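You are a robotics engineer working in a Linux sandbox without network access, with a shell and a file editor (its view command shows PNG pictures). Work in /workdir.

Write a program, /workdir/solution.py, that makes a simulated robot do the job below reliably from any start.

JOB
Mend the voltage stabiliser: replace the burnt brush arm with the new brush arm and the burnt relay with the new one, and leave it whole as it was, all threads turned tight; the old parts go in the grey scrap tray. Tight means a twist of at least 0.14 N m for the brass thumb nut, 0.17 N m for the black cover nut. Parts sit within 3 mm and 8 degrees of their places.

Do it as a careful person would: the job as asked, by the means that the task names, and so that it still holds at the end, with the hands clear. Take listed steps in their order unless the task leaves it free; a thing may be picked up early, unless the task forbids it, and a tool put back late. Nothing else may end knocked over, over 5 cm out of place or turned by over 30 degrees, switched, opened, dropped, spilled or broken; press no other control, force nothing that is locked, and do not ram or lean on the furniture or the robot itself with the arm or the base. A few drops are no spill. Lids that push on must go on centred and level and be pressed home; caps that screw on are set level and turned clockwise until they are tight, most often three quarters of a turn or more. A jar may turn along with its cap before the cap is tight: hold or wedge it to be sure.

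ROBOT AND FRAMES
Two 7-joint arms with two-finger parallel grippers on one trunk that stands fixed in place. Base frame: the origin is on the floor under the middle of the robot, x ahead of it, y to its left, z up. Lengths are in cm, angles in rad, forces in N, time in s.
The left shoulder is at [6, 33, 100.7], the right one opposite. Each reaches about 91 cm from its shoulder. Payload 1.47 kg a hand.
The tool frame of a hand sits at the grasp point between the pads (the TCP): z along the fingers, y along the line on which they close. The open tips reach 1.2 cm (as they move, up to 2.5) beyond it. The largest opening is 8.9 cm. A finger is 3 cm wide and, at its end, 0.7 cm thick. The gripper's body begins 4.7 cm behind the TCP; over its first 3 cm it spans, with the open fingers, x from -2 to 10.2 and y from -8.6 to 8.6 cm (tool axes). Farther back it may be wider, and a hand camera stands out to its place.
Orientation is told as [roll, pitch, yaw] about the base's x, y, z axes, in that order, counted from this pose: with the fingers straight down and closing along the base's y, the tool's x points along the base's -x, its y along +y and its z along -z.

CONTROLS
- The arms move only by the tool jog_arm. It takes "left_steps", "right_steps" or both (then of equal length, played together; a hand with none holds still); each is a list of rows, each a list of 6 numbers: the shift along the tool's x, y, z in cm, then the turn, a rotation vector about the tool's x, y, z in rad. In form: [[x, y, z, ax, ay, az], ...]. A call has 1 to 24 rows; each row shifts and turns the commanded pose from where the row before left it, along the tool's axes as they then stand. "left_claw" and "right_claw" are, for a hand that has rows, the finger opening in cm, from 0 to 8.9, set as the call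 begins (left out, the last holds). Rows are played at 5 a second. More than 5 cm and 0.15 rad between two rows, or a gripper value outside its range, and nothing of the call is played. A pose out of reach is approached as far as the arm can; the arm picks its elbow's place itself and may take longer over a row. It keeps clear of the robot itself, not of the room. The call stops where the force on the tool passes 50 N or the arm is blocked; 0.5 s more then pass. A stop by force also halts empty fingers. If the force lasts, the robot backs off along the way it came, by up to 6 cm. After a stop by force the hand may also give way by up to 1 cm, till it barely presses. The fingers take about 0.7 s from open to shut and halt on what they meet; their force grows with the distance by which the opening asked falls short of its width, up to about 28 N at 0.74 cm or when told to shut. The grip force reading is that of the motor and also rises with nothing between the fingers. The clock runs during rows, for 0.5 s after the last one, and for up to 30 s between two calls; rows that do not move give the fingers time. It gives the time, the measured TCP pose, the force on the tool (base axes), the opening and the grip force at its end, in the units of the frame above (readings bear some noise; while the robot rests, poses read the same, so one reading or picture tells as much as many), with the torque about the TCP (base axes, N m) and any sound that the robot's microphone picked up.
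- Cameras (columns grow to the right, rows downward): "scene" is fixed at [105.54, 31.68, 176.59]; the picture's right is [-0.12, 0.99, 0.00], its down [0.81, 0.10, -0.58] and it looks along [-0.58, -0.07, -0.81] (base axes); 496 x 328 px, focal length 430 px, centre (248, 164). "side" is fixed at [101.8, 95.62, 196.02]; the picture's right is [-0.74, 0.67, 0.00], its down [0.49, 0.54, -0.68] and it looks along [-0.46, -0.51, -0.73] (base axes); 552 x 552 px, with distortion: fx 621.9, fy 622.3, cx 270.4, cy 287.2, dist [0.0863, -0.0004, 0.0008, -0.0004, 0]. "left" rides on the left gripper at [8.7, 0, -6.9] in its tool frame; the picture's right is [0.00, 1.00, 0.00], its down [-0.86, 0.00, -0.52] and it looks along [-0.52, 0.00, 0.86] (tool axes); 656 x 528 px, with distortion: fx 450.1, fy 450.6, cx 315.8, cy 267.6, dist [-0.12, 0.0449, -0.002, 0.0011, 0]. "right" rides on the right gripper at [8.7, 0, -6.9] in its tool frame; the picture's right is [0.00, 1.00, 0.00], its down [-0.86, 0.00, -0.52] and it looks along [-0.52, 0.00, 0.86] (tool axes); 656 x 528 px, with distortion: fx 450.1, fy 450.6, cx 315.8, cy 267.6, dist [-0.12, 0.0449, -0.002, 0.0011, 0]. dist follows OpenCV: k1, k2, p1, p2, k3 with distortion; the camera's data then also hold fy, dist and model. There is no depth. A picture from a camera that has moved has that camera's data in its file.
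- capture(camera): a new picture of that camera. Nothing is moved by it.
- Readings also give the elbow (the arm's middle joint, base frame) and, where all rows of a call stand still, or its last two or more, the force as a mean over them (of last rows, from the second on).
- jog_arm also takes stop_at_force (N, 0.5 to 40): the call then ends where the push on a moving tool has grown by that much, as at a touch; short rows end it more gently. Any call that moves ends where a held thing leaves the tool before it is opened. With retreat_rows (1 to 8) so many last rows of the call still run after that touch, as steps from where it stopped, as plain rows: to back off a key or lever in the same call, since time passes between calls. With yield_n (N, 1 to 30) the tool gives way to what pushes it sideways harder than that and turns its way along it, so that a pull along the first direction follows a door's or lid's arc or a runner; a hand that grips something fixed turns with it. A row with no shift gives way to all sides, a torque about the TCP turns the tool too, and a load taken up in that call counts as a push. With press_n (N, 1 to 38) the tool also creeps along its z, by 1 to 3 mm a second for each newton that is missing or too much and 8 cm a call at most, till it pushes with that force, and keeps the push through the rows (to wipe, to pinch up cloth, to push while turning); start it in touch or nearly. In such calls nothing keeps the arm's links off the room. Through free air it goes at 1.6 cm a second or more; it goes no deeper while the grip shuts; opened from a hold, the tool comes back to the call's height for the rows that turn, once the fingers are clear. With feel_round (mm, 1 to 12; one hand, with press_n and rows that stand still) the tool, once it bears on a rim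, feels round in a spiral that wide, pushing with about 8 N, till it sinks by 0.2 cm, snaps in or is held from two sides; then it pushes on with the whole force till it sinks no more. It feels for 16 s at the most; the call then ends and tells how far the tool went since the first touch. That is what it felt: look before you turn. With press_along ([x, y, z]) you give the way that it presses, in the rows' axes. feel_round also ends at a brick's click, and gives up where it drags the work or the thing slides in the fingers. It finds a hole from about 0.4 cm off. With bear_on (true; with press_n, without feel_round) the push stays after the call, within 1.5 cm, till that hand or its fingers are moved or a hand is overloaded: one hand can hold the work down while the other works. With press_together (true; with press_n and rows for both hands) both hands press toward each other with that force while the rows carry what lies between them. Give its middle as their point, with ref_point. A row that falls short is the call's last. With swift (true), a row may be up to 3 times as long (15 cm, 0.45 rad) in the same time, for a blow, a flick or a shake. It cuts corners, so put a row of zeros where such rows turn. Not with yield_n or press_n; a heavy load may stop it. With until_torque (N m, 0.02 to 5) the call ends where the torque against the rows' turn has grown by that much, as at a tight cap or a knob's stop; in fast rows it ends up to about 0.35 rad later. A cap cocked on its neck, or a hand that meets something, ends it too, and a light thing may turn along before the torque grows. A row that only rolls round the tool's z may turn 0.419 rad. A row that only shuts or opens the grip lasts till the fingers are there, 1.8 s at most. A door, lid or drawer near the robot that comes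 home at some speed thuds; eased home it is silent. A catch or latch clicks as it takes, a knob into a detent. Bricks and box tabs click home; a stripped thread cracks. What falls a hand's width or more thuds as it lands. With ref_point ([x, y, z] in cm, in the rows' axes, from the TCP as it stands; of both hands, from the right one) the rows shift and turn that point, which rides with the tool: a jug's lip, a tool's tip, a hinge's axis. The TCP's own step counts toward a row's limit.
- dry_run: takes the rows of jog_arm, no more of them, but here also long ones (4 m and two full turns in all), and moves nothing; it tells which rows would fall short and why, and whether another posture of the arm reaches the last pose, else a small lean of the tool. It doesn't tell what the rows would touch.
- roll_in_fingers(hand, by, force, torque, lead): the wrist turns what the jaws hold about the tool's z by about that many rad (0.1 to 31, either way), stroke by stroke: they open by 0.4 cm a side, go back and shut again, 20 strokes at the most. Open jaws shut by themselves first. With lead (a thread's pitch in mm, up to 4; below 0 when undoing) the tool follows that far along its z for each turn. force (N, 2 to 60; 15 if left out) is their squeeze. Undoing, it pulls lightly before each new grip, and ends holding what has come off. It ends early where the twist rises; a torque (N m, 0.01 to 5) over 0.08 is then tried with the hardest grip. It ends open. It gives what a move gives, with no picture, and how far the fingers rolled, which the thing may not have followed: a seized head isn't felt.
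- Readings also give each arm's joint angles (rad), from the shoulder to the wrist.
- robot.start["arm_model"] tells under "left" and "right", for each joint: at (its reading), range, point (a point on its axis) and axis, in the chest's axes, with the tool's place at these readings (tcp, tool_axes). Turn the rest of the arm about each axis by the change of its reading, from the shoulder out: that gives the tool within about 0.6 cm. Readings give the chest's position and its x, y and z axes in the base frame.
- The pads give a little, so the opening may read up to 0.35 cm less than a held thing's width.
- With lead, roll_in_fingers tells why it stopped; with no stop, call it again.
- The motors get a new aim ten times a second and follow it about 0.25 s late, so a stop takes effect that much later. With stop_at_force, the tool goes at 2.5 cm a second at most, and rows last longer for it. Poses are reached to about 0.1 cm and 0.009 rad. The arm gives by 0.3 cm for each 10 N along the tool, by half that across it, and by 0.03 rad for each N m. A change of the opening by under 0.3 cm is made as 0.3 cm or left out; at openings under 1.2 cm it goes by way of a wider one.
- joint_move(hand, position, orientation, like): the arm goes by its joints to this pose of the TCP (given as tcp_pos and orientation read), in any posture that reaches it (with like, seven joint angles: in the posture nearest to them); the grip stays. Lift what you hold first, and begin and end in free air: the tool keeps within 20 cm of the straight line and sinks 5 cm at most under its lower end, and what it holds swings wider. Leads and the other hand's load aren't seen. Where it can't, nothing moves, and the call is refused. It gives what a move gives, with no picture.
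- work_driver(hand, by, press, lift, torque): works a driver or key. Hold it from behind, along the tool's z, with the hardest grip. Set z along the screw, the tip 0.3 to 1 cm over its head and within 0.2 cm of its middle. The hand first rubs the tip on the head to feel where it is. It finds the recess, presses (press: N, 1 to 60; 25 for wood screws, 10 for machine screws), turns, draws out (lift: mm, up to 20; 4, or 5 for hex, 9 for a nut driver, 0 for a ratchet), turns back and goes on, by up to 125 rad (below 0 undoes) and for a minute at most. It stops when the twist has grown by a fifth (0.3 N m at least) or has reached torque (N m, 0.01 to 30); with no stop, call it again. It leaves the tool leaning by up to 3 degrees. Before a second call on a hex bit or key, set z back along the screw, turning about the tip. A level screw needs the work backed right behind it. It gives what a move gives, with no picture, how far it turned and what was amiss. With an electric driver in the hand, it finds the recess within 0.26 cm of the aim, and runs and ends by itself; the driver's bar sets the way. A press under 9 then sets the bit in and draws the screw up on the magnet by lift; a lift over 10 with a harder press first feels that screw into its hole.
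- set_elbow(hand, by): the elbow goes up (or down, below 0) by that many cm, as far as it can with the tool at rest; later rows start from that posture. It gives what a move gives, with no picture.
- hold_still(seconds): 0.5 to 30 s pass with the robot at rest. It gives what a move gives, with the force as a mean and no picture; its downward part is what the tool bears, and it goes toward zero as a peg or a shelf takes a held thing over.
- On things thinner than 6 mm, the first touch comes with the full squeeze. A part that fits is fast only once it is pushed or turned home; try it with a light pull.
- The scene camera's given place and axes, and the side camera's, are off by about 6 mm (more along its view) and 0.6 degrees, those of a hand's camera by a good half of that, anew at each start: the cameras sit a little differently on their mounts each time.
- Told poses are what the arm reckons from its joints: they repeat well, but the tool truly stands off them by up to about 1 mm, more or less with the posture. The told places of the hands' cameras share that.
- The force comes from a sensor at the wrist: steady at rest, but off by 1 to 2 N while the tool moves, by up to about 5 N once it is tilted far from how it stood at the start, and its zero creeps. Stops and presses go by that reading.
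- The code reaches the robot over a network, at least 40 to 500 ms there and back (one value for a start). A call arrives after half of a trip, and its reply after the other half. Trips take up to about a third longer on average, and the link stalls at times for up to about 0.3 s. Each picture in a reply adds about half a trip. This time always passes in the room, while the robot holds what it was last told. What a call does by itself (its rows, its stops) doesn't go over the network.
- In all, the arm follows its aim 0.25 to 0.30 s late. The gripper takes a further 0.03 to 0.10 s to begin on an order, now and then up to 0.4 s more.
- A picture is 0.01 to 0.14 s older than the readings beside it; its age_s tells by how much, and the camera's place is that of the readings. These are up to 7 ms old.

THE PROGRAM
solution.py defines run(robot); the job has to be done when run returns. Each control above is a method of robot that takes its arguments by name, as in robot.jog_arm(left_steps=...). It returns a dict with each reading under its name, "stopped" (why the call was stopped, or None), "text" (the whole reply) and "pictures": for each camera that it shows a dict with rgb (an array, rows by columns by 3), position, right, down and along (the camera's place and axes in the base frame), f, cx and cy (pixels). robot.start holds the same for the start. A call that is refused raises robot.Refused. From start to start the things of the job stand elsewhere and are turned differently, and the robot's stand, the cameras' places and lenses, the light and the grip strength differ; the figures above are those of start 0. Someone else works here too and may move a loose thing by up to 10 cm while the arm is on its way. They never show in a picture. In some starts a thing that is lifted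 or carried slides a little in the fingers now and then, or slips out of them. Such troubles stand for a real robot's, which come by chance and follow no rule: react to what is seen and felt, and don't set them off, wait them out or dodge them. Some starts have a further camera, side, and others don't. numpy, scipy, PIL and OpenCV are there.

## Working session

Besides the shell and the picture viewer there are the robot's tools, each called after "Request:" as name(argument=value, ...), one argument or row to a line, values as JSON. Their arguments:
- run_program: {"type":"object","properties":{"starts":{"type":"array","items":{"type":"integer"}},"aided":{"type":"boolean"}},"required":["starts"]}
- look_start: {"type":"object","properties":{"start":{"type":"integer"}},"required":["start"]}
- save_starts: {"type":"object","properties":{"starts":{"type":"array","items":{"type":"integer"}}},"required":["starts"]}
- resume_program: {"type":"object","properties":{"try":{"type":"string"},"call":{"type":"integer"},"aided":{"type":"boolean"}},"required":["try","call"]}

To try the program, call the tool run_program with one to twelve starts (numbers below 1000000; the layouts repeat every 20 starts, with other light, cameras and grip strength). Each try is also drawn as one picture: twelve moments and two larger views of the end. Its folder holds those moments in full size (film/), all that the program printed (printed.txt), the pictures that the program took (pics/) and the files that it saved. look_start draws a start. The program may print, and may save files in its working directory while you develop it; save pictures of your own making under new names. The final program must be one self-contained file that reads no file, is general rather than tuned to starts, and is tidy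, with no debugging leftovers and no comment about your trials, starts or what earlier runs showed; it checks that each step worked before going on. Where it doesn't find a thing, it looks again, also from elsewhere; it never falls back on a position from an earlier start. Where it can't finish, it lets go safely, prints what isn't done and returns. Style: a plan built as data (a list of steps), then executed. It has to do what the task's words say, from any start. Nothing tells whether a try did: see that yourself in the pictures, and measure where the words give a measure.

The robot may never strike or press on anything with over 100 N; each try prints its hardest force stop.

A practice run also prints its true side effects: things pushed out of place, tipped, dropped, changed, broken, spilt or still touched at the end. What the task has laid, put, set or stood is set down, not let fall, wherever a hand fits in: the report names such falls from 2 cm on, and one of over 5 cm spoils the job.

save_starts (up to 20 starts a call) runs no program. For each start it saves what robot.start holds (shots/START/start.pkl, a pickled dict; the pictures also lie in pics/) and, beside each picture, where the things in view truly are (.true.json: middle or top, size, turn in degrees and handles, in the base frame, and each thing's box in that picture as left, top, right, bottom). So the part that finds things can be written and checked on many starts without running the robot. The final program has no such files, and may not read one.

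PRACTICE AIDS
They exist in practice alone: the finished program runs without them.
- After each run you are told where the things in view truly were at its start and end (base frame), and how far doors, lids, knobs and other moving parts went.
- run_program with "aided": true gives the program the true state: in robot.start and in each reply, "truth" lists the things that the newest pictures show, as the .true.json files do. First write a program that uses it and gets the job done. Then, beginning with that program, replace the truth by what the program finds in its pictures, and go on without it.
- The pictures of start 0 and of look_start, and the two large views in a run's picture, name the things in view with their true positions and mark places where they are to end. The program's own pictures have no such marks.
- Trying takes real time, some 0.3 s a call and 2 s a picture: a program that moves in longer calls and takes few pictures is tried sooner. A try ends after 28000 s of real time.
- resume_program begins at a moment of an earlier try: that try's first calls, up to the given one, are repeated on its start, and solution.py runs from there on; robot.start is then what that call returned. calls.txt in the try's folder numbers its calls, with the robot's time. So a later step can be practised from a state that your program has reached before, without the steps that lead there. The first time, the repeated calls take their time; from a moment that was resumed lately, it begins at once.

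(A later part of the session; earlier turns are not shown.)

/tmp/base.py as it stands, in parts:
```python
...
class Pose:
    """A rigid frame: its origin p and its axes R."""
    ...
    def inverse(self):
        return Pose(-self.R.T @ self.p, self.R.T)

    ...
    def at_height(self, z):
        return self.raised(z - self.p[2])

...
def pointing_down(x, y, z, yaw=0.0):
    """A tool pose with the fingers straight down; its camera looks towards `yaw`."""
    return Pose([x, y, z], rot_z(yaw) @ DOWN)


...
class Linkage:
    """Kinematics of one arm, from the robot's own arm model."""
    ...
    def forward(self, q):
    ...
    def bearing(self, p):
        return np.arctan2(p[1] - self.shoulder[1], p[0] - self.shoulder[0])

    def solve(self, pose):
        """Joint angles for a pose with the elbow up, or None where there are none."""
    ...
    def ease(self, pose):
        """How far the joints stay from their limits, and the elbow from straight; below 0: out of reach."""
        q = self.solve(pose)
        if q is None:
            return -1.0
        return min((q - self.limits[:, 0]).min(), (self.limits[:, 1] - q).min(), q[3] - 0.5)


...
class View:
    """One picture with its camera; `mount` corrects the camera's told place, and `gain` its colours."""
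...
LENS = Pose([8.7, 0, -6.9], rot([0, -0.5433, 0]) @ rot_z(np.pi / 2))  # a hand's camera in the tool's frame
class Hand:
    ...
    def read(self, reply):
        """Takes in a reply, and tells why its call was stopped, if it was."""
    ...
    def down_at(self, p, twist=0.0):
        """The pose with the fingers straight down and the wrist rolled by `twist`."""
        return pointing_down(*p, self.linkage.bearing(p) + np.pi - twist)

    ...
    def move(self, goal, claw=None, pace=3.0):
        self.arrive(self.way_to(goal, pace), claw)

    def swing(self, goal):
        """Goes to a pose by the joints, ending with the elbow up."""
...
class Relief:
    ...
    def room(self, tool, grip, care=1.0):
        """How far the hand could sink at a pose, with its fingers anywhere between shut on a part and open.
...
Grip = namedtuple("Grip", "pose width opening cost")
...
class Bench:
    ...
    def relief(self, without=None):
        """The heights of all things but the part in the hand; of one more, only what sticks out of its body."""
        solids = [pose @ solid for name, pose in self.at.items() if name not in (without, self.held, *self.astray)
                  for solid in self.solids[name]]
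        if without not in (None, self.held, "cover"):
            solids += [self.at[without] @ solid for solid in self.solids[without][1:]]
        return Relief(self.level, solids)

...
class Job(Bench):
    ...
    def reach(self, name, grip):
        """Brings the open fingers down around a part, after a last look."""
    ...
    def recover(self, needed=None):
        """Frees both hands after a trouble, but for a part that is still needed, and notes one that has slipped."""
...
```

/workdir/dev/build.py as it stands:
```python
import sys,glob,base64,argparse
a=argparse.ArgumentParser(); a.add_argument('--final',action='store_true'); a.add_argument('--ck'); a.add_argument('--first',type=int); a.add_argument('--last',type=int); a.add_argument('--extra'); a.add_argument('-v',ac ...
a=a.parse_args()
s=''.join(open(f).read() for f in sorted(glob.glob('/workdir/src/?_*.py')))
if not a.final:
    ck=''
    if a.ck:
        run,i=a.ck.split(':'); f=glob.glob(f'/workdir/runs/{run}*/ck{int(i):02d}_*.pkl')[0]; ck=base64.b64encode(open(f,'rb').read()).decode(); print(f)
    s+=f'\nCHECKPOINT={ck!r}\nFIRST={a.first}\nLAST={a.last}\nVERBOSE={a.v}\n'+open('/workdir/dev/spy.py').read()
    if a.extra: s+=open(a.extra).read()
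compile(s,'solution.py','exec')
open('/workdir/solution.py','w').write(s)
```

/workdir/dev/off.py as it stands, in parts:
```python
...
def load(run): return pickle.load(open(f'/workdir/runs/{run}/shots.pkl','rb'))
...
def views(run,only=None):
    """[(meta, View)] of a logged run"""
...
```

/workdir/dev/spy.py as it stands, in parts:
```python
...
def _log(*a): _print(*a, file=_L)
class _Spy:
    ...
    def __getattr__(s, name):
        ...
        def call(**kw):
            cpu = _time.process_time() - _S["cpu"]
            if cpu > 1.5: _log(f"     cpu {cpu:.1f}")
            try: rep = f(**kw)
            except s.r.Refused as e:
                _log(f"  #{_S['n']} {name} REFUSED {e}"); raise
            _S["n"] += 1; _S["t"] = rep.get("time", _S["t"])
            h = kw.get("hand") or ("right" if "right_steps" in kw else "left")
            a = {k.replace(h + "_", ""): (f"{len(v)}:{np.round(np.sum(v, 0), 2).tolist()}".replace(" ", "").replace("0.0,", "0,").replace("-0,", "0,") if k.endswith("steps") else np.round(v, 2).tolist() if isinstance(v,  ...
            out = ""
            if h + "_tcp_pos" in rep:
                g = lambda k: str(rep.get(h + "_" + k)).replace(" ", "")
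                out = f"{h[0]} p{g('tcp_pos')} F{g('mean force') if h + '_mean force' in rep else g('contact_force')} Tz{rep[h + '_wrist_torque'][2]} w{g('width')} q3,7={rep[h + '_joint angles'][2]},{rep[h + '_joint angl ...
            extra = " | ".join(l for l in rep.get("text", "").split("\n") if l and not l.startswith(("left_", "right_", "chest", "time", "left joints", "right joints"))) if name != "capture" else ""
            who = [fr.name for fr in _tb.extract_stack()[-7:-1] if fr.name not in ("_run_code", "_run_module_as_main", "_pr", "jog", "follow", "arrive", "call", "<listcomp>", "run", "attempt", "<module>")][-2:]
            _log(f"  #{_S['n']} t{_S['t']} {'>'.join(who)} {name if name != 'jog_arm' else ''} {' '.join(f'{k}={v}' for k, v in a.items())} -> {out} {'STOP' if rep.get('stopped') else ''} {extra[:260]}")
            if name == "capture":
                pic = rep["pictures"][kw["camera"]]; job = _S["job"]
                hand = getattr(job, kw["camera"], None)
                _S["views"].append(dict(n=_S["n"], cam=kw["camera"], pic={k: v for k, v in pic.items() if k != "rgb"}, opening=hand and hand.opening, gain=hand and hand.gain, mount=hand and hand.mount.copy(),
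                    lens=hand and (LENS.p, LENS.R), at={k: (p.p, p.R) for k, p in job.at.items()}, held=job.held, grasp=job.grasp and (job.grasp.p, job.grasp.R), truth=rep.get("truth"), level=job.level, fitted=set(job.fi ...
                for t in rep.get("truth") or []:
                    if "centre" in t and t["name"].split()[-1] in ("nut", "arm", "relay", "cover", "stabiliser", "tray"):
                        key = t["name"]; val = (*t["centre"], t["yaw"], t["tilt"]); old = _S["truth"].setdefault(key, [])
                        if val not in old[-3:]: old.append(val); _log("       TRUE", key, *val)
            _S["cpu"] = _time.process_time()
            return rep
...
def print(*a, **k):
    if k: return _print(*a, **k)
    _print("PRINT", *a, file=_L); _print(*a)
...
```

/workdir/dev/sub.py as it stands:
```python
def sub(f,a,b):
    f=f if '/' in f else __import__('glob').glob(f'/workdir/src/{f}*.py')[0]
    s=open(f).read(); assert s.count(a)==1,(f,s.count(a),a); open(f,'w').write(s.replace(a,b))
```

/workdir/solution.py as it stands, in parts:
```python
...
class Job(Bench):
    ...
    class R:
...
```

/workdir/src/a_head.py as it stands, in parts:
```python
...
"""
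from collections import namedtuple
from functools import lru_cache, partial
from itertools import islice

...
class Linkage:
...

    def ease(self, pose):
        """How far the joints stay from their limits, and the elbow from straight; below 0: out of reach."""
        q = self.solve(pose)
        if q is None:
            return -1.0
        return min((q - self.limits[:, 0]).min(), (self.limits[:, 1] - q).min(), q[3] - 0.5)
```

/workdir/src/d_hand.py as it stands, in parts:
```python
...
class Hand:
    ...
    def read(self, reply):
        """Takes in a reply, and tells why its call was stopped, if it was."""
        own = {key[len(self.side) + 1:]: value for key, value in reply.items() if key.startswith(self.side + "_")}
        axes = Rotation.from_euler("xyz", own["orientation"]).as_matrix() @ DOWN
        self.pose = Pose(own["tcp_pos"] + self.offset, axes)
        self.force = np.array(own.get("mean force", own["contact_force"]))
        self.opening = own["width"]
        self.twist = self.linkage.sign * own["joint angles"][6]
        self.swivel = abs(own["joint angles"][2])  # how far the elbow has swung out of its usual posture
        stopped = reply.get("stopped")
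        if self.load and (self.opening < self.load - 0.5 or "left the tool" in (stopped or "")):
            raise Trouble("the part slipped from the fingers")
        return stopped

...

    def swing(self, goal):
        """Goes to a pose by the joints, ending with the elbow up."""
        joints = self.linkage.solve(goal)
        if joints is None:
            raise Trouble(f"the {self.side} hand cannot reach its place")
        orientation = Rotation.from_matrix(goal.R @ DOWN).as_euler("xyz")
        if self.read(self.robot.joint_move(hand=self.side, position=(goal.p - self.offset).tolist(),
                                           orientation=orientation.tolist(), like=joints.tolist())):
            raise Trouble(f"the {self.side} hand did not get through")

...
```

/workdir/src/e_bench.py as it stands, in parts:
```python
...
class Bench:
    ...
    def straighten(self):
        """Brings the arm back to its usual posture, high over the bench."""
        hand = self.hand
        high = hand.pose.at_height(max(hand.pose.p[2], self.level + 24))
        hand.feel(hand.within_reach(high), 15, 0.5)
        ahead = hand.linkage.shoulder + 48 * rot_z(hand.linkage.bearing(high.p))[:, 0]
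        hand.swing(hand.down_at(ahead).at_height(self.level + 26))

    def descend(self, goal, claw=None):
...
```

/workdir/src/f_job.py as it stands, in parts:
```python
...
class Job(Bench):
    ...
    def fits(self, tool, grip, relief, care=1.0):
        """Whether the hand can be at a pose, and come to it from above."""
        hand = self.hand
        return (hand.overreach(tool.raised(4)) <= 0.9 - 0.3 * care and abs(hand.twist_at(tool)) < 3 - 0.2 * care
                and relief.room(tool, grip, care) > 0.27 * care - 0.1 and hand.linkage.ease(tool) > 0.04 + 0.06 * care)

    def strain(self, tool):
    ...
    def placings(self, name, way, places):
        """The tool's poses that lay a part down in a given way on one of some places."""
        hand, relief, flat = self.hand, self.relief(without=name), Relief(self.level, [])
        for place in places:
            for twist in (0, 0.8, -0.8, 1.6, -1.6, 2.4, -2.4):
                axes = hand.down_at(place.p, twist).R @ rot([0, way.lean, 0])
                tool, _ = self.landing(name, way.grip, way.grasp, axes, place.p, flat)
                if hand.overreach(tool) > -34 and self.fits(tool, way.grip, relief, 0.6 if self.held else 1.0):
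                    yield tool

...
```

Request:
resume_program(
  try="045_start338",
  call=680,
)

```text
start 338: the program ran to its end; ended at 1302 s after 4 calls; force stops 0; side effects: vs arm is still touched; picture: runs/046_start338/film.png
truly, at the start (base frame, cm): voltage stabiliser middle [49.9, 37.2, 81.1], turned -110.0 degrees; new brush arm middle [43.4, -2.3, 77.6], turned -76.0 degrees; red steel cover middle [49.9, 37.2, 82.4], turned -110.0 degrees; new relay middle [49.2, -0.8, 78.9], turned -76.0 degrees; black cover nut middle [51.2, 29.2, 85.8], turned -110.0 degrees; black cover nut middle [48.5, 45.1, 85.8], turned -110.0 degrees; scrap top [46.5, -17.3, 76.4], turned -92.0 degrees; green spares tray middle [46.3, -1.5, 76.8], turned -76.0 degrees; grey scrap tray middle [46.5, -17.3, 77.4], turned -92.0 degrees; large screwdriver middle [81.0, 38.5, 77.1], turned -15.0 degrees
truly, at the end (base frame, cm): voltage stabiliser middle [49.9, 37.2, 81.1], turned -110.0 degrees; new brush arm middle [45.2, 57.6, 99.8], turned 116.0 degrees; red steel cover middle [49.8, 16.0, 81.6], turned -167.0 degrees; new relay middle [57.8, 49.0, 78.0], turned -29.0 degrees; brass thumb nut middle [40.8, 65.0, 76.7], turned -17.0 degrees; black cover nut middle [42.9, 55.0, 76.8], turned -6.0 degrees; black cover nut middle [52.8, 54.9, 76.8], turned -26.0 degrees; burnt brush arm middle [47.8, -19.7, 77.0], turned 130.0 degrees; burnt relay middle [47.4, 32.9, 80.6], turned -110.0 degrees; scrap top [46.6, -17.4, 76.4], turned -92.0 degrees; large screwdriver middle [81.0, 38.5, 77.1], turned -15.0 degrees; black meter lead middle [77.3, 58.1, 76.3]; soldering iron middle [78.4, 64.5, 77.2], turned 0.0 degrees; tweezer leaf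 middle [80.2, 58.0, 76.9], turned to 3.2 degrees (shut 0.0, open 3.0); curved tweezers middle [80.6, 58.2, 76.5], turned 46.0 degrees; soldering iron cord middle [72.1, 33.5, 76.7]
truly, parts that move: tweezer leaf turns from 0 (shut) to 3 (open) degrees: 3.2 at the start, 3.2 to 3.2 on the way, 3.2 at the end; nipper handle turns from 0 (shut) to 30 (open) degrees: 29.8 at the start, 29.8 to 29.8 on the way, 29.8 at the end
start [46.96, 58.8, 82.51] [0.349, -0.162, -1.503] [0.082, 1.068, -1.302, 1.881, -1.646, -1.372, 3.06] [32.72, 35.9, 113.6] None []
[[-3.05433, 3.05433], [-2.02458, 2.05949], [-3.05433, 3.05433], [-0.05236, 3.15905], [-3.05433, 3.05433], [-1.65806, 3.10669], [-3.05433, 3.05433]]
elbow [46.96, 58.8, 82.51] [0.349, -0.162, -1.503] [0.082, 1.068, -1.302, 1.881, -1.646, -1.372, 3.06] [32.72, 35.9, 113.6] None ['left hand out of reach, approached as far as the arm can: row 1']
up [47.08, 58.55, 83.61] [0.347, -0.154, -1.511] [0.106, 1.073, -1.34, 1.88, -1.649, -1.396, 3.068] [32.7, 35.3, 113.58] None ['left hand out of reach, approached as far as the arm can: row 2 (row 2: joint 7 at its end (1 is at the shoulder); short by 0.9 cm and 0.017 rad)']
swing [46.0, 57.99, 102.02] [-0.002, -0.003, -2.683] [0.03, 0.84, -1.302, 1.194, -2.342, -1.635, 2.515] [28.91, 37.39, 119.22] None []
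```

```bash
cd /workdir; python - <<'E'
exec(open('/workdir/dev/sub.py').read())
sub('d_hand','''        self.twist = self.linkage.sign * own["joint angles"][6]
        self.swivel = abs(own["joint angles"][2])  # how far the elbow has swung out of its usual posture
''','''        self.joints = np.array(own["joint angles"])
        self.twist = self.linkage.sign * self.joints[6]
        self.swivel = max(abs(self.joints[2]), abs(self.joints[4]) - 1)  # how far it is out of its usual posture
''')
sub('d_hand','''    def swing(self, goal):
        """Goes to a pose by the joints, ending with the elbow up."""
        joints = self.linkage.solve(goal)
''','''    def swing(self, goal, like=None):
        """Goes to a pose by the joints, ending in a posture like a given one, or else with the elbow up."""
        joints = self.linkage.solve(goal) if like is None else like
''')
sub('e_bench','''        """Brings the arm back to its usual posture, high over the bench."""''','''        """Brings the arm back to its usual posture, high over the bench; by stages if its wrist has flipped."""''')
sub('e_bench','''        hand.swing(hand.down_at(ahead).at_height(self.level + 26))
''','''        goal = hand.down_at(ahead).at_height(self.level + 26)
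        try:
            hand.swing(goal)
        except self.robot.Refused:
            hand.swing(goal, hand.joints)
            for joints in np.linspace(hand.joints, hand.linkage.solve(goal), 5)[1:]:
                hand.swing(Pose(*hand.linkage.forward(joints)[:2]), joints)
''')
sub('f_job','''            for twist in (0, 0.8, -0.8, 1.6, -1.6, 2.4, -2.4):
''','''            for twist in (0, 0.8, -0.8, 1.6, -1.6, 2.4, -2.4)[:max(7 - 2 * self.doubts, 3)]:
''')
E
cat > /tmp/a.py <<'E'
exec(open('/workdir/dev/off.py').read())
st=pickle.load(open(glob.glob('/workdir/shots/*/start.pkl')[0],'rb'))
lk=Linkage(st['arm_model']['left'],np.array(st['chest position']))
q0=np.array([0.03,0.84,-1.302,1.194,-2.342,-1.635,2.515]); p=lk.forward(q0)[0]; print(p)
q1=lk.solve(pointing_down(*p,lk.bearing(p)+np.pi)); print(q1)
for q in np.linspace(q0,q1,9): P,R,pts,_=lk.forward(q); print(q.round(2),P,R[:,2],pts[5])
# q5,q6 of the poses at the captures
M=pickle.load(open('/workdir/runs/045_start338/views.pkl','rb'))
for m in M:
    if m['cam']!='left': continue
    v=View({**m['pic'],'rgb':np.zeros((8,8,3))}); t=v.told@LENS.inverse()
    if t.R[2,2]>-0.95: q=lk.solve(t); print(m['n'],t.p,round(np.degrees(np.arccos(-t.R[2,2]))),q)
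E
python /tmp/a.py
```

```text
[ 45.97   57.965 102.054]
[-0.559 -0.023  0.     1.913  0.     1.252 -0.   ]
[ 0.03  0.84 -1.3   1.19 -2.34 -1.64  2.52] [ 45.97   57.965 102.054] [-0.004 -0.001 -1.   ] [ 49.619  64.711 126.72 ]
[-0.04  0.73 -1.14  1.28 -2.05 -1.27  2.2 ] [ 55.908  61.22  101.859] [ 0.471  0.033 -0.881] [ 46.751  67.413 125.206]
[-0.12  0.62 -0.98  1.37 -1.76 -0.91  1.89] [ 63.915  65.684 107.057] [ 0.779  0.177 -0.601] [ 44.544  68.662 123.884]
[-0.19  0.52 -0.81  1.46 -1.46 -0.55  1.57] [ 66.859  72.074 113.811] [ 0.84   0.419 -0.345] [ 42.981  68.615 123.037]
[-0.26  0.41 -0.65  1.55 -1.17 -0.19  1.26] [ 64.659  78.587 117.651] [ 0.701  0.66  -0.268] [ 41.944  67.431 122.823]
[-0.34  0.3  -0.49  1.64 -0.88  0.17  0.94] [ 59.626  82.074 116.43 ] [ 0.482  0.776 -0.408] [ 41.252  65.254 123.26 ]
[-0.41  0.19 -0.33  1.73 -0.59  0.53  0.63] [ 54.366  79.911 111.294] [ 0.284  0.686 -0.67 ] [ 40.715  62.205 124.228]
[-0.49  0.08 -0.16  1.82 -0.29  0.89  0.31] [ 50.012  71.379 105.45 ] [ 0.135  0.399 -0.907] [ 40.172  58.395 125.493]
[-0.56 -0.02  0.    1.91  0.    1.25 -0.  ] [ 45.97   57.965 102.054] [-0.  0. -1.] [ 39.522  53.947 126.74 ]
526 [38.734 46.697 82.159] 48 None
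531 [38.977 46.7   78.849] 48 [-0.426  0.471  0.     3.055 -0.044 -1.221 -0.028]
582 [39.088 46.95  82.271] 48 None
586 [39.111 47.046 79.071] 48 [-0.488  0.452  0.     3.052 -0.12  -1.194 -0.08 ]
651 [38.968 46.31  82.138] 48 None
656 [39.056 46.325 78.816] 48 [-0.403  0.483  0.     3.055 -0.027 -1.236 -0.018]
```

```bash
cd /workdir; cat dev/p1.py; python - <<'E'
exec(open('/workdir/dev/sub.py').read())
sub('a_head','''        """How far the joints stay from their limits, and the elbow from straight; below 0: out of reach."""''','''        """How far the joints stay from their limits, the elbow and the wrist from straight; below 0: out of reach."""''')
sub('a_head','q[3] - 0.5)\n','q[3] - 0.5, q[5])\n')
E
export OMP_NUM_THREADS=1 OPENBLAS_NUM_THREADS=1; time python dev/p1.py > /tmp/p1_new.txt; diff /tmp/p1_before.txt /tmp/p1_new.txt | cut -c1-250; head -3 /tmp/p1_new.txt | cut -c1-300
```

```text
from off import *
class R:
    class Refused(Exception): pass
def job_for(s):
    r=R(); r.start=pickle.load(open(f'/workdir/shots/{s}/start.pkl','rb')); job=Job(r)
    T={}
    for f in glob.glob(f'/workdir/shots/{s}/pics/*.true.json'):
        for t in json.load(open(f))['things']: T.setdefault(t['name'],t)
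    T.setdefault('grey scrap tray',dict(centre=[*(T['scrap'].get('centre') or T['scrap'].get('top'))[:2],77.4],yaw=-90))
    def pose(n,tn):
        t=T[tn]; Rm=rot_z(np.radians(t['yaw'])); return Pose(np.array(t['centre'])-Rm@true_centre(n),Rm)
    for tn,n in NAMES.items():
        if n in('chassis','new arm','new relay','spares tray','scrap tray'): job.at[n]=pose(n,tn)
    job.at['chassis']=job.at['chassis'].at_height(76); job.at['cover']=job.at['chassis']
    for n in ('spares tray','scrap tray'): job.at[n]=job.at[n].at_height(76)
    job.at['new arm']=job.at['new arm'].at_height(77.4); job.at['new relay']=job.at['new relay'].at_height(77.7)
    for n in ('new arm','new relay'): job.solids['spares tray'].append(job.at['spares tray'].inverse()@job.at[n]@HOLDERS[n])
    job.at.update({n:job.seat(n) for n in('first cover nut','second cover nut')})
    V=[room_view(r.start['pictures'][c]) for c in('scene','side') if c in r.start['pictures']]
    job.map_bench(V)
    d=job.grid-job.at['chassis'].p[:2]; job.bare|=((abs(d[...,0])<13)&(d[...,1]>0)&(d[...,1]<45)).astype(np.uint8)
    return job,T
def gs(job,part,g):
    t=part@g.pose; return f"[tilt{np.degrees(np.pi-t.tilt):.0f} tw{job.left.twist_at(t):.1f} c{g.cost:.1f} w{g.width} o{g.opening-g.width:.1f} tip{(g.pose@[0,0,tip_reach(g.width)]).round(2)}]"
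if __name__=='__main__':
  for s in (map(int,sys.argv[1].split(',')) if len(sys.argv)>1 else range(20)):
    t0=time.time(); job,T=job_for(s); h=job.left; out=[f"== {s} box {sp(job.at['chassis'])}"]
    try:
        cover=job.at['cover']
        tools = [pointing_down(*(cover @ p)) for p in ([7, 4, 16], [-7, -4, 16], [0, 0, 24])]
        shift = max((h.within_reach(tool).p - tool.p for tool in tools), key=length)
        if shift.any(): out.append(f"shift {shift.round(1)}"); job.update('cover',cover.shifted(shift+0.7*unit(shift)))
        P=job.free_places("cover", block((-8.6, 8.6), (-6.1, 6.1), (0,), 2)); job.reserved['cover']=P[0]; out.append(f"cover->{sp(P[0])} of {len(P)}")
        def park(n,g):
            job.held,job.grip,job.grasp=n,g,g.pose.inverse(); job.fitted.discard(n)
            _,tool=job.parking(n,[(g,job.grasp)]); job.at[n]=tool@job.grasp; job.held=None; out.append(f"{n[:5]}->{sp(job.at[n])} tw{h.twist_at(tool):.1f}")
        for n in('first cover nut','second cover nut'): park(n,job.nut_grip(n,-STROKE))
        g=next(job.choices('cover',job.at['cover'])); job.fitted.discard('cover'); job.at['cover']=P[0].raised(-.8); 
        job.at.update({name: job.seat(name) for name in ("brass nut", "burnt arm", "burnt relay")})
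        park('brass nut',job.nut_grip('brass nut',-STROKE))
        def scrap(n,g):
            job.held,job.grip,job.grasp=n,g,g.pose.inverse(); job.fitted.discard(n)
            tool=job.scrap_pose(); job.at[n]=tool@job.grasp; job.held=None; out.append(f"\n  scrap {n}: tilt{np.degrees(np.pi-tool.tilt):.0f} tw{h.twist_at(tool):.1f} low{(job.at[n]@SHAPES[n].points)[:,2].min()-76:.2f} at{(job.at['scrap tray'].inverse()@job.middle(n)).round(1)}"); lying = upright(*job.middle(n), job.at[n].yaw).at_height(76.7); job.at[n] = lying.shifted(-lying.R @ SHAPES[n].middle * [1, 1, 0])
        g=next(job.choices('burnt arm',job.at['burnt arm'])); out.append('\n  burnt arm '+gs(job,job.at['burnt arm'],g)); scrap('burnt arm',g)
        def fetch(n):
            relief, seats = job.relief(without=n), [job.seat(n)] * bool(SHAPES[n].period)
            g=next((g for g in job.choices(n,job.at[n],*seats) if g.cost < 4.4 and job.seating(n, g, g.pose.inverse(), relief, 1.0)), None)
            out.append(f"\n  {n} "+(gs(job,job.at[n],g)+f" seat tw{h.twist_at(job.seating(n,g,g.pose.inverse(),relief,1.0)):.1f}" if g else 'NONE')); job.at[n]=job.seat(n); job.fitted.add(n)
        fetch('new arm'); fetch('brass nut')
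        side,pose=job.hold_pose(); out.append(f"\n  hold side{side} ease{job.right.linkage.ease(pose):.2f}")
        g=grip_from_above(SHAPES['burnt relay'], 1.0, side * np.pi / 2)._replace(width=2.8, opening=3.8); out.append(gs(job,job.at['burnt relay'],g)+f" room{job.relief('burnt relay').room(job.at['burnt relay']@g.pose,g):.2f}")
        scrap('burnt relay',g)
        if job.at["new relay"].R[:, 0] @ job.at["new arm"].R[:, 0] < 0: job.at["new relay"] = job.at["new relay"].turned(np.pi)
        fetch('new relay'); fetch('cover'); fetch('first cover nut'); fetch('second cover nut')
    except Exception as e:
        import traceback; out.append('\nFAILED '+traceback.format_exc()[-500:])
    print(' '.join(out),f"{time.time()-t0:.0f}s")
6c6
<   hold side-1 ease1.06 [tilt0 tw-0.6 c0.0 w2.8 o1.0 tip[0. 0. 1.]] room-1.20 
---
>   hold side-1 ease0.47 [tilt0 tw-0.6 c0.0 w2.8 o1.0 tip[0. 0. 1.]] room-1.20 
28c28
<   hold side-1 ease0.77 [tilt0 tw-1.7 c0.0 w2.8 o1.0 tip[0. 0. 1.]] room-1.20 
---
>   hold side-1 ease0.67 [tilt0 tw-1.7 c0.0 w2.8 o1.0 tip[0. 0. 1.]] room-1.20 
39c39
<   hold side-1 ease0.67 [tilt0 tw0.1 c0.0 w2.8 o1.0 tip[0. 0. 1.]] room-1.20 
---
>   hold side-1 ease0.47 [tilt0 tw0.1 c0.0 w2.8 o1.0 tip[0. 0. 1.]] room-1.20 
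50c50
<   hold side-1 ease0.83 [tilt0 tw-0.5 c0.0 w2.8 o1.0 tip[0. 0. 1.]] room0.90 
---
>   hold side-1 ease0.65 [tilt0 tw-0.5 c0.0 w2.8 o1.0 tip[0. 0. 1.]] room0.90 
61,66c61,68
<   hold side-1 ease1.01 [tilt0 tw-0.2 c0.0 w2.8 o1.0 tip[0. 0. 1.]] room-1.20 
<   scrap burnt relay: tilt36 tw0.0 low1.70 at[-2.  -1.   3.9] 
<   new relay [tilt16 tw-0.3 c1.9 w2.8 o0.6 tip[0.   0.17 1.07]] seat tw-0.2 
<   cover [tilt0 tw-1.2 c0.0 w1.4 o2.0 tip[ 0.    0.   10.15]] seat tw-1.7 
<   first cover nut [tilt0 tw0.0 c0.4 w2.34 o1.1 tip[0.  0.  0.2]] seat tw0.0 
<   second cover nut [tilt0 tw0.2 c0.4 w2.34 o1.1 tip[0.  0.  0.2]] seat tw0.2 1s
---
> FAILED Traceback (most recent call last):
>   File "/workdir/dev/p1.py", line 50, in <module>
>     side,pose=job.hold_pose(); out.append(f"\n  hold side{side} ease{job.right.linkage.ease(pose):.2f}")
>               ~~~~~~~~~~~~~^^
>   File "/workdir/src/f_job.py", line 312, in hold_pose
>     raise Trouble("the right hand cannot reach the chassis")
> off.Trouble: the right hand cannot reach the chassis
>  1s
83c85
<   hold side-1 ease0.76 [tilt0 tw-0.4 c0.0 w2.8 o1.0 tip[0. 0. 1.]] room0.40 
---
>   hold side-1 ease0.63 [tilt0 tw-0.4 c0.0 w2.8 o1.0 tip[0. 0. 1.]] room0.40 
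105c107
<   hold side-1 ease0.91 [tilt0 tw-0.3 c0.0 w2.8 o1.0 tip[0. 0. 1.]] room1.00 
---
>   hold side-1 ease0.46 [tilt0 tw-0.3 c0.0 w2.8 o1.0 tip[0. 0. 1.]] room1.00 
134c136
<   hold side-1 ease0.80 [tilt0 tw-0.3 c0.0 w2.8 o1.0 tip[0. 0. 1.]] room-1.20 
---
>   hold side-1 ease0.55 [tilt0 tw-0.3 c0.0 w2.8 o1.0 tip[0. 0. 1.]] room-1.20 
145c147
<   hold side-1 ease0.85 [tilt0 tw-0.8 c0.0 w2.8 o1.0 tip[0. 0. 1.]] room0.40 
---
>   hold side-1 ease0.74 [tilt0 tw-0.8 c0.0 w2.8 o1.0 tip[0. 0. 1.]] room0.40 
156c158
<   hold side-1 ease0.96 [tilt0 tw-0.5 c0.0 w2.8 o1.0 tip[0. 0. 1.]] room1.00 
---
>   hold side-1 ease0.53 [tilt0 tw-0.5 c0.0 w2.8 o1.0 tip[0. 0. 1.]] room1.00 
167c169
<   hold side-1 ease0.75 [tilt0 tw-0.3 c0.0 w2.8 o1.0 tip[0. 0. 1.]] room0.40 
---
>   hold side-1 ease0.63 [tilt0 tw-0.3 c0.0 w2.8 o1.0 tip[0. 0. 1.]] room0.40 
178c180
<   hold side-1 ease0.85 [tilt0 tw0.1 c0.0 w2.8 o1.0 tip[0. 0. 1.]] room0.40 
---
>   hold side-1 ease0.50 [tilt0 tw0.1 c0.0 w2.8 o1.0 tip[0. 0. 1.]] room0.40 
189c191
<   hold side-1 ease1.29 [tilt0 tw0.4 c0.0 w2.8 o1.0 tip[0. 0. 1.]] room0.90 
---
>   hold side-1 ease1.03 [tilt0 tw0.4 c0.0 w2.8 o1.0 tip[0. 0. 1.]] room0.90 
200c202
<   hold side-1 ease1.01 [tilt0 tw0.3 c0.0 w2.8 o1.0 tip[0. 0. 1.]] room-1.20 
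---
>   hold side-1 ease0.74 [tilt0 tw0.3 c0.0 w2.8 o1.0 tip[0. 0. 1.]] room-1.20 
211,216c213,220
<   hold side-1 ease1.16 [tilt0 tw-0.3 c0.0 w2.8 o1.0 tip[0. 0. 1.]] room0.40 
<   scrap burnt relay: tilt24 tw1.5 low0.35 at[ 2.  -1.   2.9] 
<   new relay [tilt0 tw-0.8 c0.9 w2.8 o1.1 tip[ 0.   -0.5   1.05]] seat tw-0.3 
<   cover [tilt0 tw0.3 c0.0 w1.400000000000001 o2.0 tip[ 0.    0.   10.15]] seat tw1.4 
<   first cover nut [tilt0 tw-0.0 c0.4 w2.34 o1.1 tip[0.  0.  0.2]] seat tw-0.0 
<   second cover nut [tilt0 tw0.2 c0.4 w2.34 o1.1 tip[0.  0.  0.2]] seat tw0.2 1s
---
> FAILED Traceback (most recent call last):
>   File "/workdir/dev/p1.py", line 50, in <module>
>     side,pose=job.hold_pose(); out.append(f"\n  hold side{side} ease{job.right.linkage.ease(pose):.2f}")
>               ~~~~~~~~~~~~~^^
>   File "/workdir/src/f_job.py", line 312, in hold_pose
>     raise Trouble("the right hand cannot reach the chassis")
> off.Trouble: the right hand cannot reach the chassis
>  1s
== 0 box (60.10,28.00,76.00 y-65.0 t0.0) cover->(61.00,57.00,76.00 y-65.0 t0.0) of 1191 first->(69.00,42.00,76.00 y163.2 t0.0) tw0.0 secon->(53.00,43.00,76.00 y158.5 t0.0) tw0.0 brass->(53.00,11.00,76.00 y123.6 t0.0) tw0.0 
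  burnt arm [tilt0 tw1.1 c1.0 w1.6 o1.1 tip[0.7  0.   0.22]] 
  scrap burnt arm: tilt12 tw0.0 low0.35 at[-1.   1.   1.3] 
real	0m22.882s
user	0m21.680s
sys	0m1.176s
```

```bash
cd /workdir; python - <<'E'
exec(open('/workdir/dev/sub.py').read())
sub('a_head','''    def ease(self, pose):
        """How far the joints stay from their limits, the elbow and the wrist from straight; below 0: out of reach."""''','''    def ease(self, pose, bent=False):
        """How far the joints stay from their limits, and the elbow from straight; below 0: out of reach.

        With `bent` the wrist too has to stay off straight, beyond which it may flip.
        """''')
sub('a_head','q[3] - 0.5, q[5])\n','q[3] - 0.5, q[5] if bent else np.inf)\n')
sub('f_job','''                and relief.room(tool, grip, care) > 0.27 * care - 0.1 and hand.linkage.ease(tool) > 0.04 + 0.06 * care)''','''                and relief.room(tool, grip, care) > 0.27 * care - 0.1
                and hand.linkage.ease(tool, care > 0.5) > 0.04 + 0.06 * care)''')
E
export OMP_NUM_THREADS=1 OPENBLAS_NUM_THREADS=1; python dev/p1.py > /tmp/p1_new.txt; diff <(sed 's/ [0-9]*s$//' /tmp/p1_before.txt) <(sed 's/ [0-9]*s$//' /tmp/p1_new.txt) | cut -c1-250
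cat > /tmp/y.py <<'E'

def before(job):
    for h in (job.left, job.right): h.read(job.robot.hold_still(seconds=0.5))
    M = _pk.loads(_b64.b64decode(META))
    job.at = {k: Pose(*p) for k, p in M["at"].items()}
    job.held, job.grasp = "new arm", Pose(*M["grasp"])
    job.grip = Grip(job.grasp.inverse(), 4.9, 6.0, 0.0); job.left.load = 4.9
    job.recover("new arm")
    _log("JOINTS", job.left.joints)
E
python - <<'E'
import pickle,base64
M=[m for m in pickle.load(open('/workdir/runs/045_start338/views.pkl','rb')) if m['n']==656][0]
print(M['held'],M['fitted'])
open('/tmp/y.py','a').write('META=%r\n'%base64.b64encode(pickle.dumps({'at':M['at'],'grasp':M['grasp']})).decode())
E
python dev/build.py --ck 045_start338:10 --extra /tmp/y.py
```

```text
new arm {'chassis', 'burnt relay'}
/workdir/runs/045_start338/ck10_359.pkl
```

Request:
resume_program(
  try="045_start338",
  call=680,
  aided=true,
)

```text
start 338: the program ran to its end; ended at 1309 s after 10 calls; force stops 0; side effects: vs arm is still touched; picture: runs/047_start338/film.png
truly, at the start (base frame, cm): voltage stabiliser middle [49.9, 37.2, 81.1], turned -110.0 degrees; new brush arm middle [43.4, -2.3, 77.6], turned -76.0 degrees; red steel cover middle [49.9, 37.2, 82.4], turned -110.0 degrees; new relay middle [49.2, -0.8, 78.9], turned -76.0 degrees; black cover nut middle [51.2, 29.2, 85.8], turned -110.0 degrees; black cover nut middle [48.5, 45.1, 85.8], turned -110.0 degrees; scrap top [46.5, -17.3, 76.4], turned -92.0 degrees; green spares tray middle [46.3, -1.5, 76.8], turned -76.0 degrees; grey scrap tray middle [46.5, -17.3, 77.4], turned -92.0 degrees; large screwdriver middle [81.0, 38.5, 77.1], turned -15.0 degrees
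truly, at the end (base frame, cm): voltage stabiliser middle [49.9, 37.2, 81.1], turned -110.0 degrees; new brush arm middle [65.7, 66.7, 105.5], turned 104.0 degrees; red steel cover middle [49.8, 16.0, 81.6], turned -167.0 degrees; new relay middle [57.8, 49.0, 78.0], turned -29.0 degrees; brass thumb nut middle [40.8, 65.0, 76.7], turned -17.0 degrees; black cover nut middle [42.9, 55.0, 76.8], turned -6.0 degrees; black cover nut middle [52.8, 54.9, 76.8], turned -26.0 degrees; burnt brush arm middle [47.8, -19.7, 77.0], turned 130.0 degrees; burnt relay middle [47.4, 32.9, 80.6], turned -110.0 degrees; scrap top [46.6, -17.4, 76.4], turned -92.0 degrees; soldering iron middle [78.4, 64.5, 77.2], turned 0.0 degrees; power circuit board middle [78.9, 73.8, 76.9], turned -122.0 degrees; black meter lead middle [77.3, 58.1, 76.3]; tweezer leaf middle [80.2, 58.0, 76.9], turned to 3.2 degrees (shut 0.0, open 3.0); curved tweezers middle [80.6, 58.2, 76.5], turned 46.0 degrees; desoldering pump middle [79.1, 82.8, 77.1], turned 169.0 degrees
truly, parts that move: tweezer leaf turns from 0 (shut) to 3 (open) degrees: 3.2 at the start, 3.2 to 3.2 on the way, 3.2 at the end
FAILED ('extra',) Refused('it found no way there; nothing moved')
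calls 367 time 1309.3
```

```bash
cd /workdir; cut -c1-230 runs/047_start338/log.txt | head -30; diff <(sed 's/ [0-9]*s$//' /tmp/p1_before.txt) <(sed 's/ [0-9]*s$//' /tmp/p1_new.txt) | wc -l
```

```text
  #360 t1298.8 before hold_still seconds=0.5 -> l p[46.96,58.8,82.51] F[0.7,-0.96,-0.2] Tz0.05 w4.88 q3,7=-1.302,3.06  
  #361 t1299.8 before hold_still seconds=0.5 -> l p[46.96,58.8,82.51] F[0.7,-0.95,-0.2] Tz0.04 w4.88 q3,7=-1.302,3.06  
  #362 t1301.1 before>recover  steps=3:[0,0,0,0,0,0.0] -> l p[46.96,58.8,82.51] F[0.72,-0.94,-0.2] Tz0.04 w4.88 q3,7=-1.302,3.06  
  #363 t1303.0 recover>feel  steps=7:[-0.48,1.01,-2.78,0,0,0.0] stop_at_force=15 -> l p[46.71,58.64,84.16] F[1.0,-1.1,-0.2] Tz0.05 w4.88 q3,7=-1.534,3.06  left hand out of reach, approached as far as the arm can: row 5 (row 5: joi
  #364 t1304.6 straighten>feel  steps=24:[-1.86,4.08,-10.96,0,0,0.0] stop_at_force=15 -> l p[46.68,58.52,86.32] F[0.4,-1.2,-0.3] Tz0.06 w4.88 q3,7=-1.55,3.068  left hand out of reach, approached as far as the arm can: row 5 (row 5
  #364 joint_move REFUSED it found no way there; nothing moved
  #365 t1306.4 straighten>swing joint_move  -> l p[46.59,58.52,101.97] F[0.5,-0.4,-0.1] Tz0.01 w4.88 q3,7=-1.302,2.623  
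  #366 t1308.1 straighten>swing joint_move  -> l p[64.37,66.46,107.51] F[1.5,-1.6,-0.4] Tz0.23 w4.88 q3,7=-1.016,1.965  
  #366 joint_move REFUSED it found no way there; nothing moved
Traceback (most recent call last):
  File "solution.py", line 1219, in straighten
    hand.swing(goal)
    ~~~~~~~~~~^^^^^^
  File "solution.py", line 937, in swing
    if self.read(self.robot.joint_move(hand=self.side, position=(goal.p - self.offset).tolist(),
                 ~~~~~~~~~~~~~~~~~~~~~^^^^^^^^^^^^^^^^^^^^^^^^^^^^^^^^^^^^^^^^^^^^^^^^^^^^^^^^^^
  File "solution.py", line 2272, in call
    try: rep = f(**kw)
               ~^^^^^^
Refused: it found no way there; nothing moved

During handling of the above exception, another exception occurred:

0
```

```bash
cd /workdir; python - <<'E'
exec(open('/workdir/dev/sub.py').read())
sub('e_bench','''        try:
            hand.swing(goal)
        except self.robot.Refused:
            hand.swing(goal, hand.joints)
            for joints in np.linspace(hand.joints, hand.linkage.solve(goal), 5)[1:]:
                hand.swing(Pose(*hand.linkage.forward(joints)[:2]), joints)
''','''        with suppress(self.robot.Refused):
            return hand.swing(goal)
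        hand.swing(goal, hand.joints)
        for joints in np.linspace(hand.joints, hand.linkage.solve(goal), 7)[1:-1]:
            with suppress(self.robot.Refused):
                hand.swing(Pose(*hand.linkage.forward(joints)[:2]), joints)
        hand.swing(goal)
''')
sub('a_head','from collections import namedtuple\n','from collections import namedtuple\nfrom contextlib import suppress\n')
s=open('dev/spy.py').read()
s=s.replace("q3,7={rep[h + '_joint angles'][2]},{rep[h + '_joint angles'][6]}","q3,5,6,7={','.join(str(round(rep[h + '_joint angles'][k], 2)) for k in (2, 4, 5, 6))}")
open('dev/spy.py','w').write(s)
E
cat dev/lg.sh; python dev/build.py --ck 045_start338:10 --extra /tmp/y.py
```

```text
#!/bin/sh
# lg.sh RUN FROM TO : compact log between call numbers
awk -v a=$2 -v b=$3 '/^  #[0-9]+ /{n=substr($1,2)+0} n>=a&&n<=b' /workdir/runs/$1*/log.txt | grep -v "capture" | sed 's/ q3,7=[-0-9.]*,/ q/; s/steps=//; s/stop_at_force/saf/; s/stopped in row [0-9]* ([a-z]* hand)://; s/; the commanded pose is now the measured one//; s/the force on the tool.*//; s/-> l /> /; s/  */ /g; s/ mount .*//; s/0,0,0,0,0,0.0/0/; s/,0,0,-\?0.0\]/]/' | cut -c1-${4:-200}
/workdir/runs/045_start338/ck10_359.pkl
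```

Request:
resume_program(
  try="045_start338",
  call=680,
  aided=true,
)

```text
start 338: the program ran to its end; ended at 1311 s after 14 calls; force stops 0; side effects: vs arm is still touched; picture: runs/048_start338/film.png
truly, at the start (base frame, cm): voltage stabiliser middle [49.9, 37.2, 81.1], turned -110.0 degrees; new brush arm middle [43.4, -2.3, 77.6], turned -76.0 degrees; red steel cover middle [49.9, 37.2, 82.4], turned -110.0 degrees; new relay middle [49.2, -0.8, 78.9], turned -76.0 degrees; black cover nut middle [51.2, 29.2, 85.8], turned -110.0 degrees; black cover nut middle [48.5, 45.1, 85.8], turned -110.0 degrees; scrap top [46.5, -17.3, 76.4], turned -92.0 degrees; green spares tray middle [46.3, -1.5, 76.8], turned -76.0 degrees; grey scrap tray middle [46.5, -17.3, 77.4], turned -92.0 degrees; large screwdriver middle [81.0, 38.5, 77.1], turned -15.0 degrees
truly, at the end (base frame, cm): voltage stabiliser middle [49.9, 37.2, 81.1], turned -110.0 degrees; new brush arm middle [68.5, 71.2, 110.6], turned 111.0 degrees; red steel cover middle [49.8, 16.0, 81.6], turned -167.0 degrees; new relay middle [57.8, 49.0, 78.0], turned -29.0 degrees; brass thumb nut middle [40.8, 65.0, 76.7], turned -17.0 degrees; black cover nut middle [42.9, 55.0, 76.8], turned -6.0 degrees; black cover nut middle [52.8, 54.9, 76.8], turned -26.0 degrees; burnt brush arm middle [47.8, -19.7, 77.0], turned 130.0 degrees; burnt relay middle [47.4, 32.9, 80.6], turned -110.0 degrees; scrap top [46.6, -17.4, 76.4], turned -92.0 degrees; soldering iron middle [78.4, 64.5, 77.2], turned 0.0 degrees; power circuit board middle [78.9, 73.8, 76.9], turned -122.0 degrees; desoldering pump middle [79.1, 82.8, 77.1], turned 169.0 degrees; black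 meter lead middle [77.3, 58.1, 76.3]; tweezer leaf middle [80.2, 58.0, 76.9], turned to 3.2 degrees (shut 0.0, open 3.0); curved tweezers middle [80.6, 58.2, 76.5], turned 46.0 degrees
truly, parts that move: tweezer leaf turns from 0 (shut) to 3 (open) degrees: 3.2 at the start, 3.2 to 3.2 on the way, 3.2 at the end
FAILED ('extra',) Refused('it found no way there; nothing moved')
calls 368 time 1310.6
```

```bash
cd /workdir; sed -i 's/s\/ q3,7=\[-0-9.\]\*,\/ q\/;/s\/ q3,7=[-0-9.]*,\/ q\/; s\/ q3,5,6,7=\/ q\/;/' dev/lg.sh; cut -c1-200 runs/048_start338/log.txt | sed -n 6,16p
```

```text
  #364 joint_move REFUSED it found no way there; nothing moved
  #365 t1306.4 straighten>swing joint_move  -> l p[46.59,58.52,101.97] F[0.5,-0.4,-0.1] Tz0.01 w4.88 q3,5,6,7=-1.3,-2.31,-1.66,2.62  
  #366 t1307.8 straighten>swing joint_move  -> l p[59.45,63.18,103.38] F[1.2,-0.9,-0.5] Tz0.09 w4.88 q3,5,6,7=-1.1,-1.92,-1.18,2.19  
  #367 t1309.2 straighten>swing joint_move  -> l p[66.95,70.61,112.26] F[1.4,-1.4,-0.3] Tz0.24 w4.88 q3,5,6,7=-0.85,-1.56,-0.68,1.75  
  #367 joint_move REFUSED it found no way there; nothing moved
  #367 joint_move REFUSED it found no way there; nothing moved
  #367 joint_move REFUSED it found no way there; nothing moved
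  #367 joint_move REFUSED it found no way there; nothing moved
Traceback (most recent call last):
  File "solution.py", line 2342, in run
    if 'before' in globals(): before(job)
```

```bash
cd /workdir; python - <<'E'
exec(open('/workdir/dev/sub.py').read())
sub('e_bench','''        with suppress(self.robot.Refused):
            return hand.swing(goal)
        hand.swing(goal, hand.joints)
        for joints in np.linspace(hand.joints, hand.linkage.solve(goal), 7)[1:-1]:
            with suppress(self.robot.Refused):
                hand.swing(Pose(*hand.linkage.forward(joints)[:2]), joints)
        hand.swing(goal)
''','''        try:
            hand.swing(goal)
        except self.robot.Refused:
            hand.swing(goal, hand.joints)
            bent_back = hand.linkage.solve(goal) * [1, 1, 1, 1, 1, -0.4, 1]
            for joints in np.linspace(hand.joints, bent_back, 4)[1:]:
                hand.swing(Pose(*hand.linkage.forward(joints)[:2]), joints)
            hand.move(goal, pace=2.0)
''')
sub('a_head','from contextlib import suppress\n','')
E
python dev/build.py --ck 045_start338:10 --extra /tmp/y.py
```

```text
/workdir/runs/045_start338/ck10_359.pkl
```

Request:
resume_program(
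  try="045_start338",
  call=680,
  aided=true,
)

```text
start 338: the program ran to its end; ended at 2178 s after 493 calls; force stops 0; side effects: none; picture: runs/049_start338/film.png
truly, at the start (base frame, cm): voltage stabiliser middle [49.9, 37.2, 81.1], turned -110.0 degrees; new brush arm middle [43.4, -2.3, 77.6], turned -76.0 degrees; red steel cover middle [49.9, 37.2, 82.4], turned -110.0 degrees; new relay middle [49.2, -0.8, 78.9], turned -76.0 degrees; black cover nut middle [51.2, 29.2, 85.8], turned -110.0 degrees; black cover nut middle [48.5, 45.1, 85.8], turned -110.0 degrees; scrap top [46.5, -17.3, 76.4], turned -92.0 degrees; green spares tray middle [46.3, -1.5, 76.8], turned -76.0 degrees; grey scrap tray middle [46.5, -17.3, 77.4], turned -92.0 degrees; large screwdriver middle [81.0, 38.5, 77.1], turned -15.0 degrees
truly, at the end (base frame, cm): voltage stabiliser middle [49.9, 37.2, 81.1], turned -110.0 degrees; new brush arm middle [50.6, 38.0, 81.8], turned -110.0 degrees; red steel cover middle [50.0, 37.2, 82.4], turned -110.0 degrees; new relay middle [47.4, 33.0, 80.6], turned -110.0 degrees; brass thumb nut middle [51.1, 39.5, 83.3], turned -63.0 degrees; black cover nut middle [51.2, 29.2, 85.8], turned -86.0 degrees; black cover nut middle [48.5, 45.1, 85.8], turned -83.0 degrees; burnt brush arm middle [47.8, -19.7, 77.0], turned 130.0 degrees; burnt relay middle [45.5, -15.0, 78.4], turned -141.0 degrees; scrap top [46.6, -17.4, 76.4], turned -92.0 degrees
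truly, parts that move: tweezer leaf turns from 0 (shut) to 3 (open) degrees: 3.2 at the start, 3.2 to 3.2 on the way, 3.2 at the end; iron temperature wheel turns from -125 (shut) to 125 (open) degrees: 25 at the start, 25 to 25 on the way, 25 at the end; nipper handle turns from 0 (shut) to 30 (open) degrees: 29.8 at the start, 29.8 to 29.8 on the way, 29.8 at the end
T#682 the first cover nut is no longer where it was
Trying again, because the first cover nut is no longer where it was.
calls 851 time 2178.0
```

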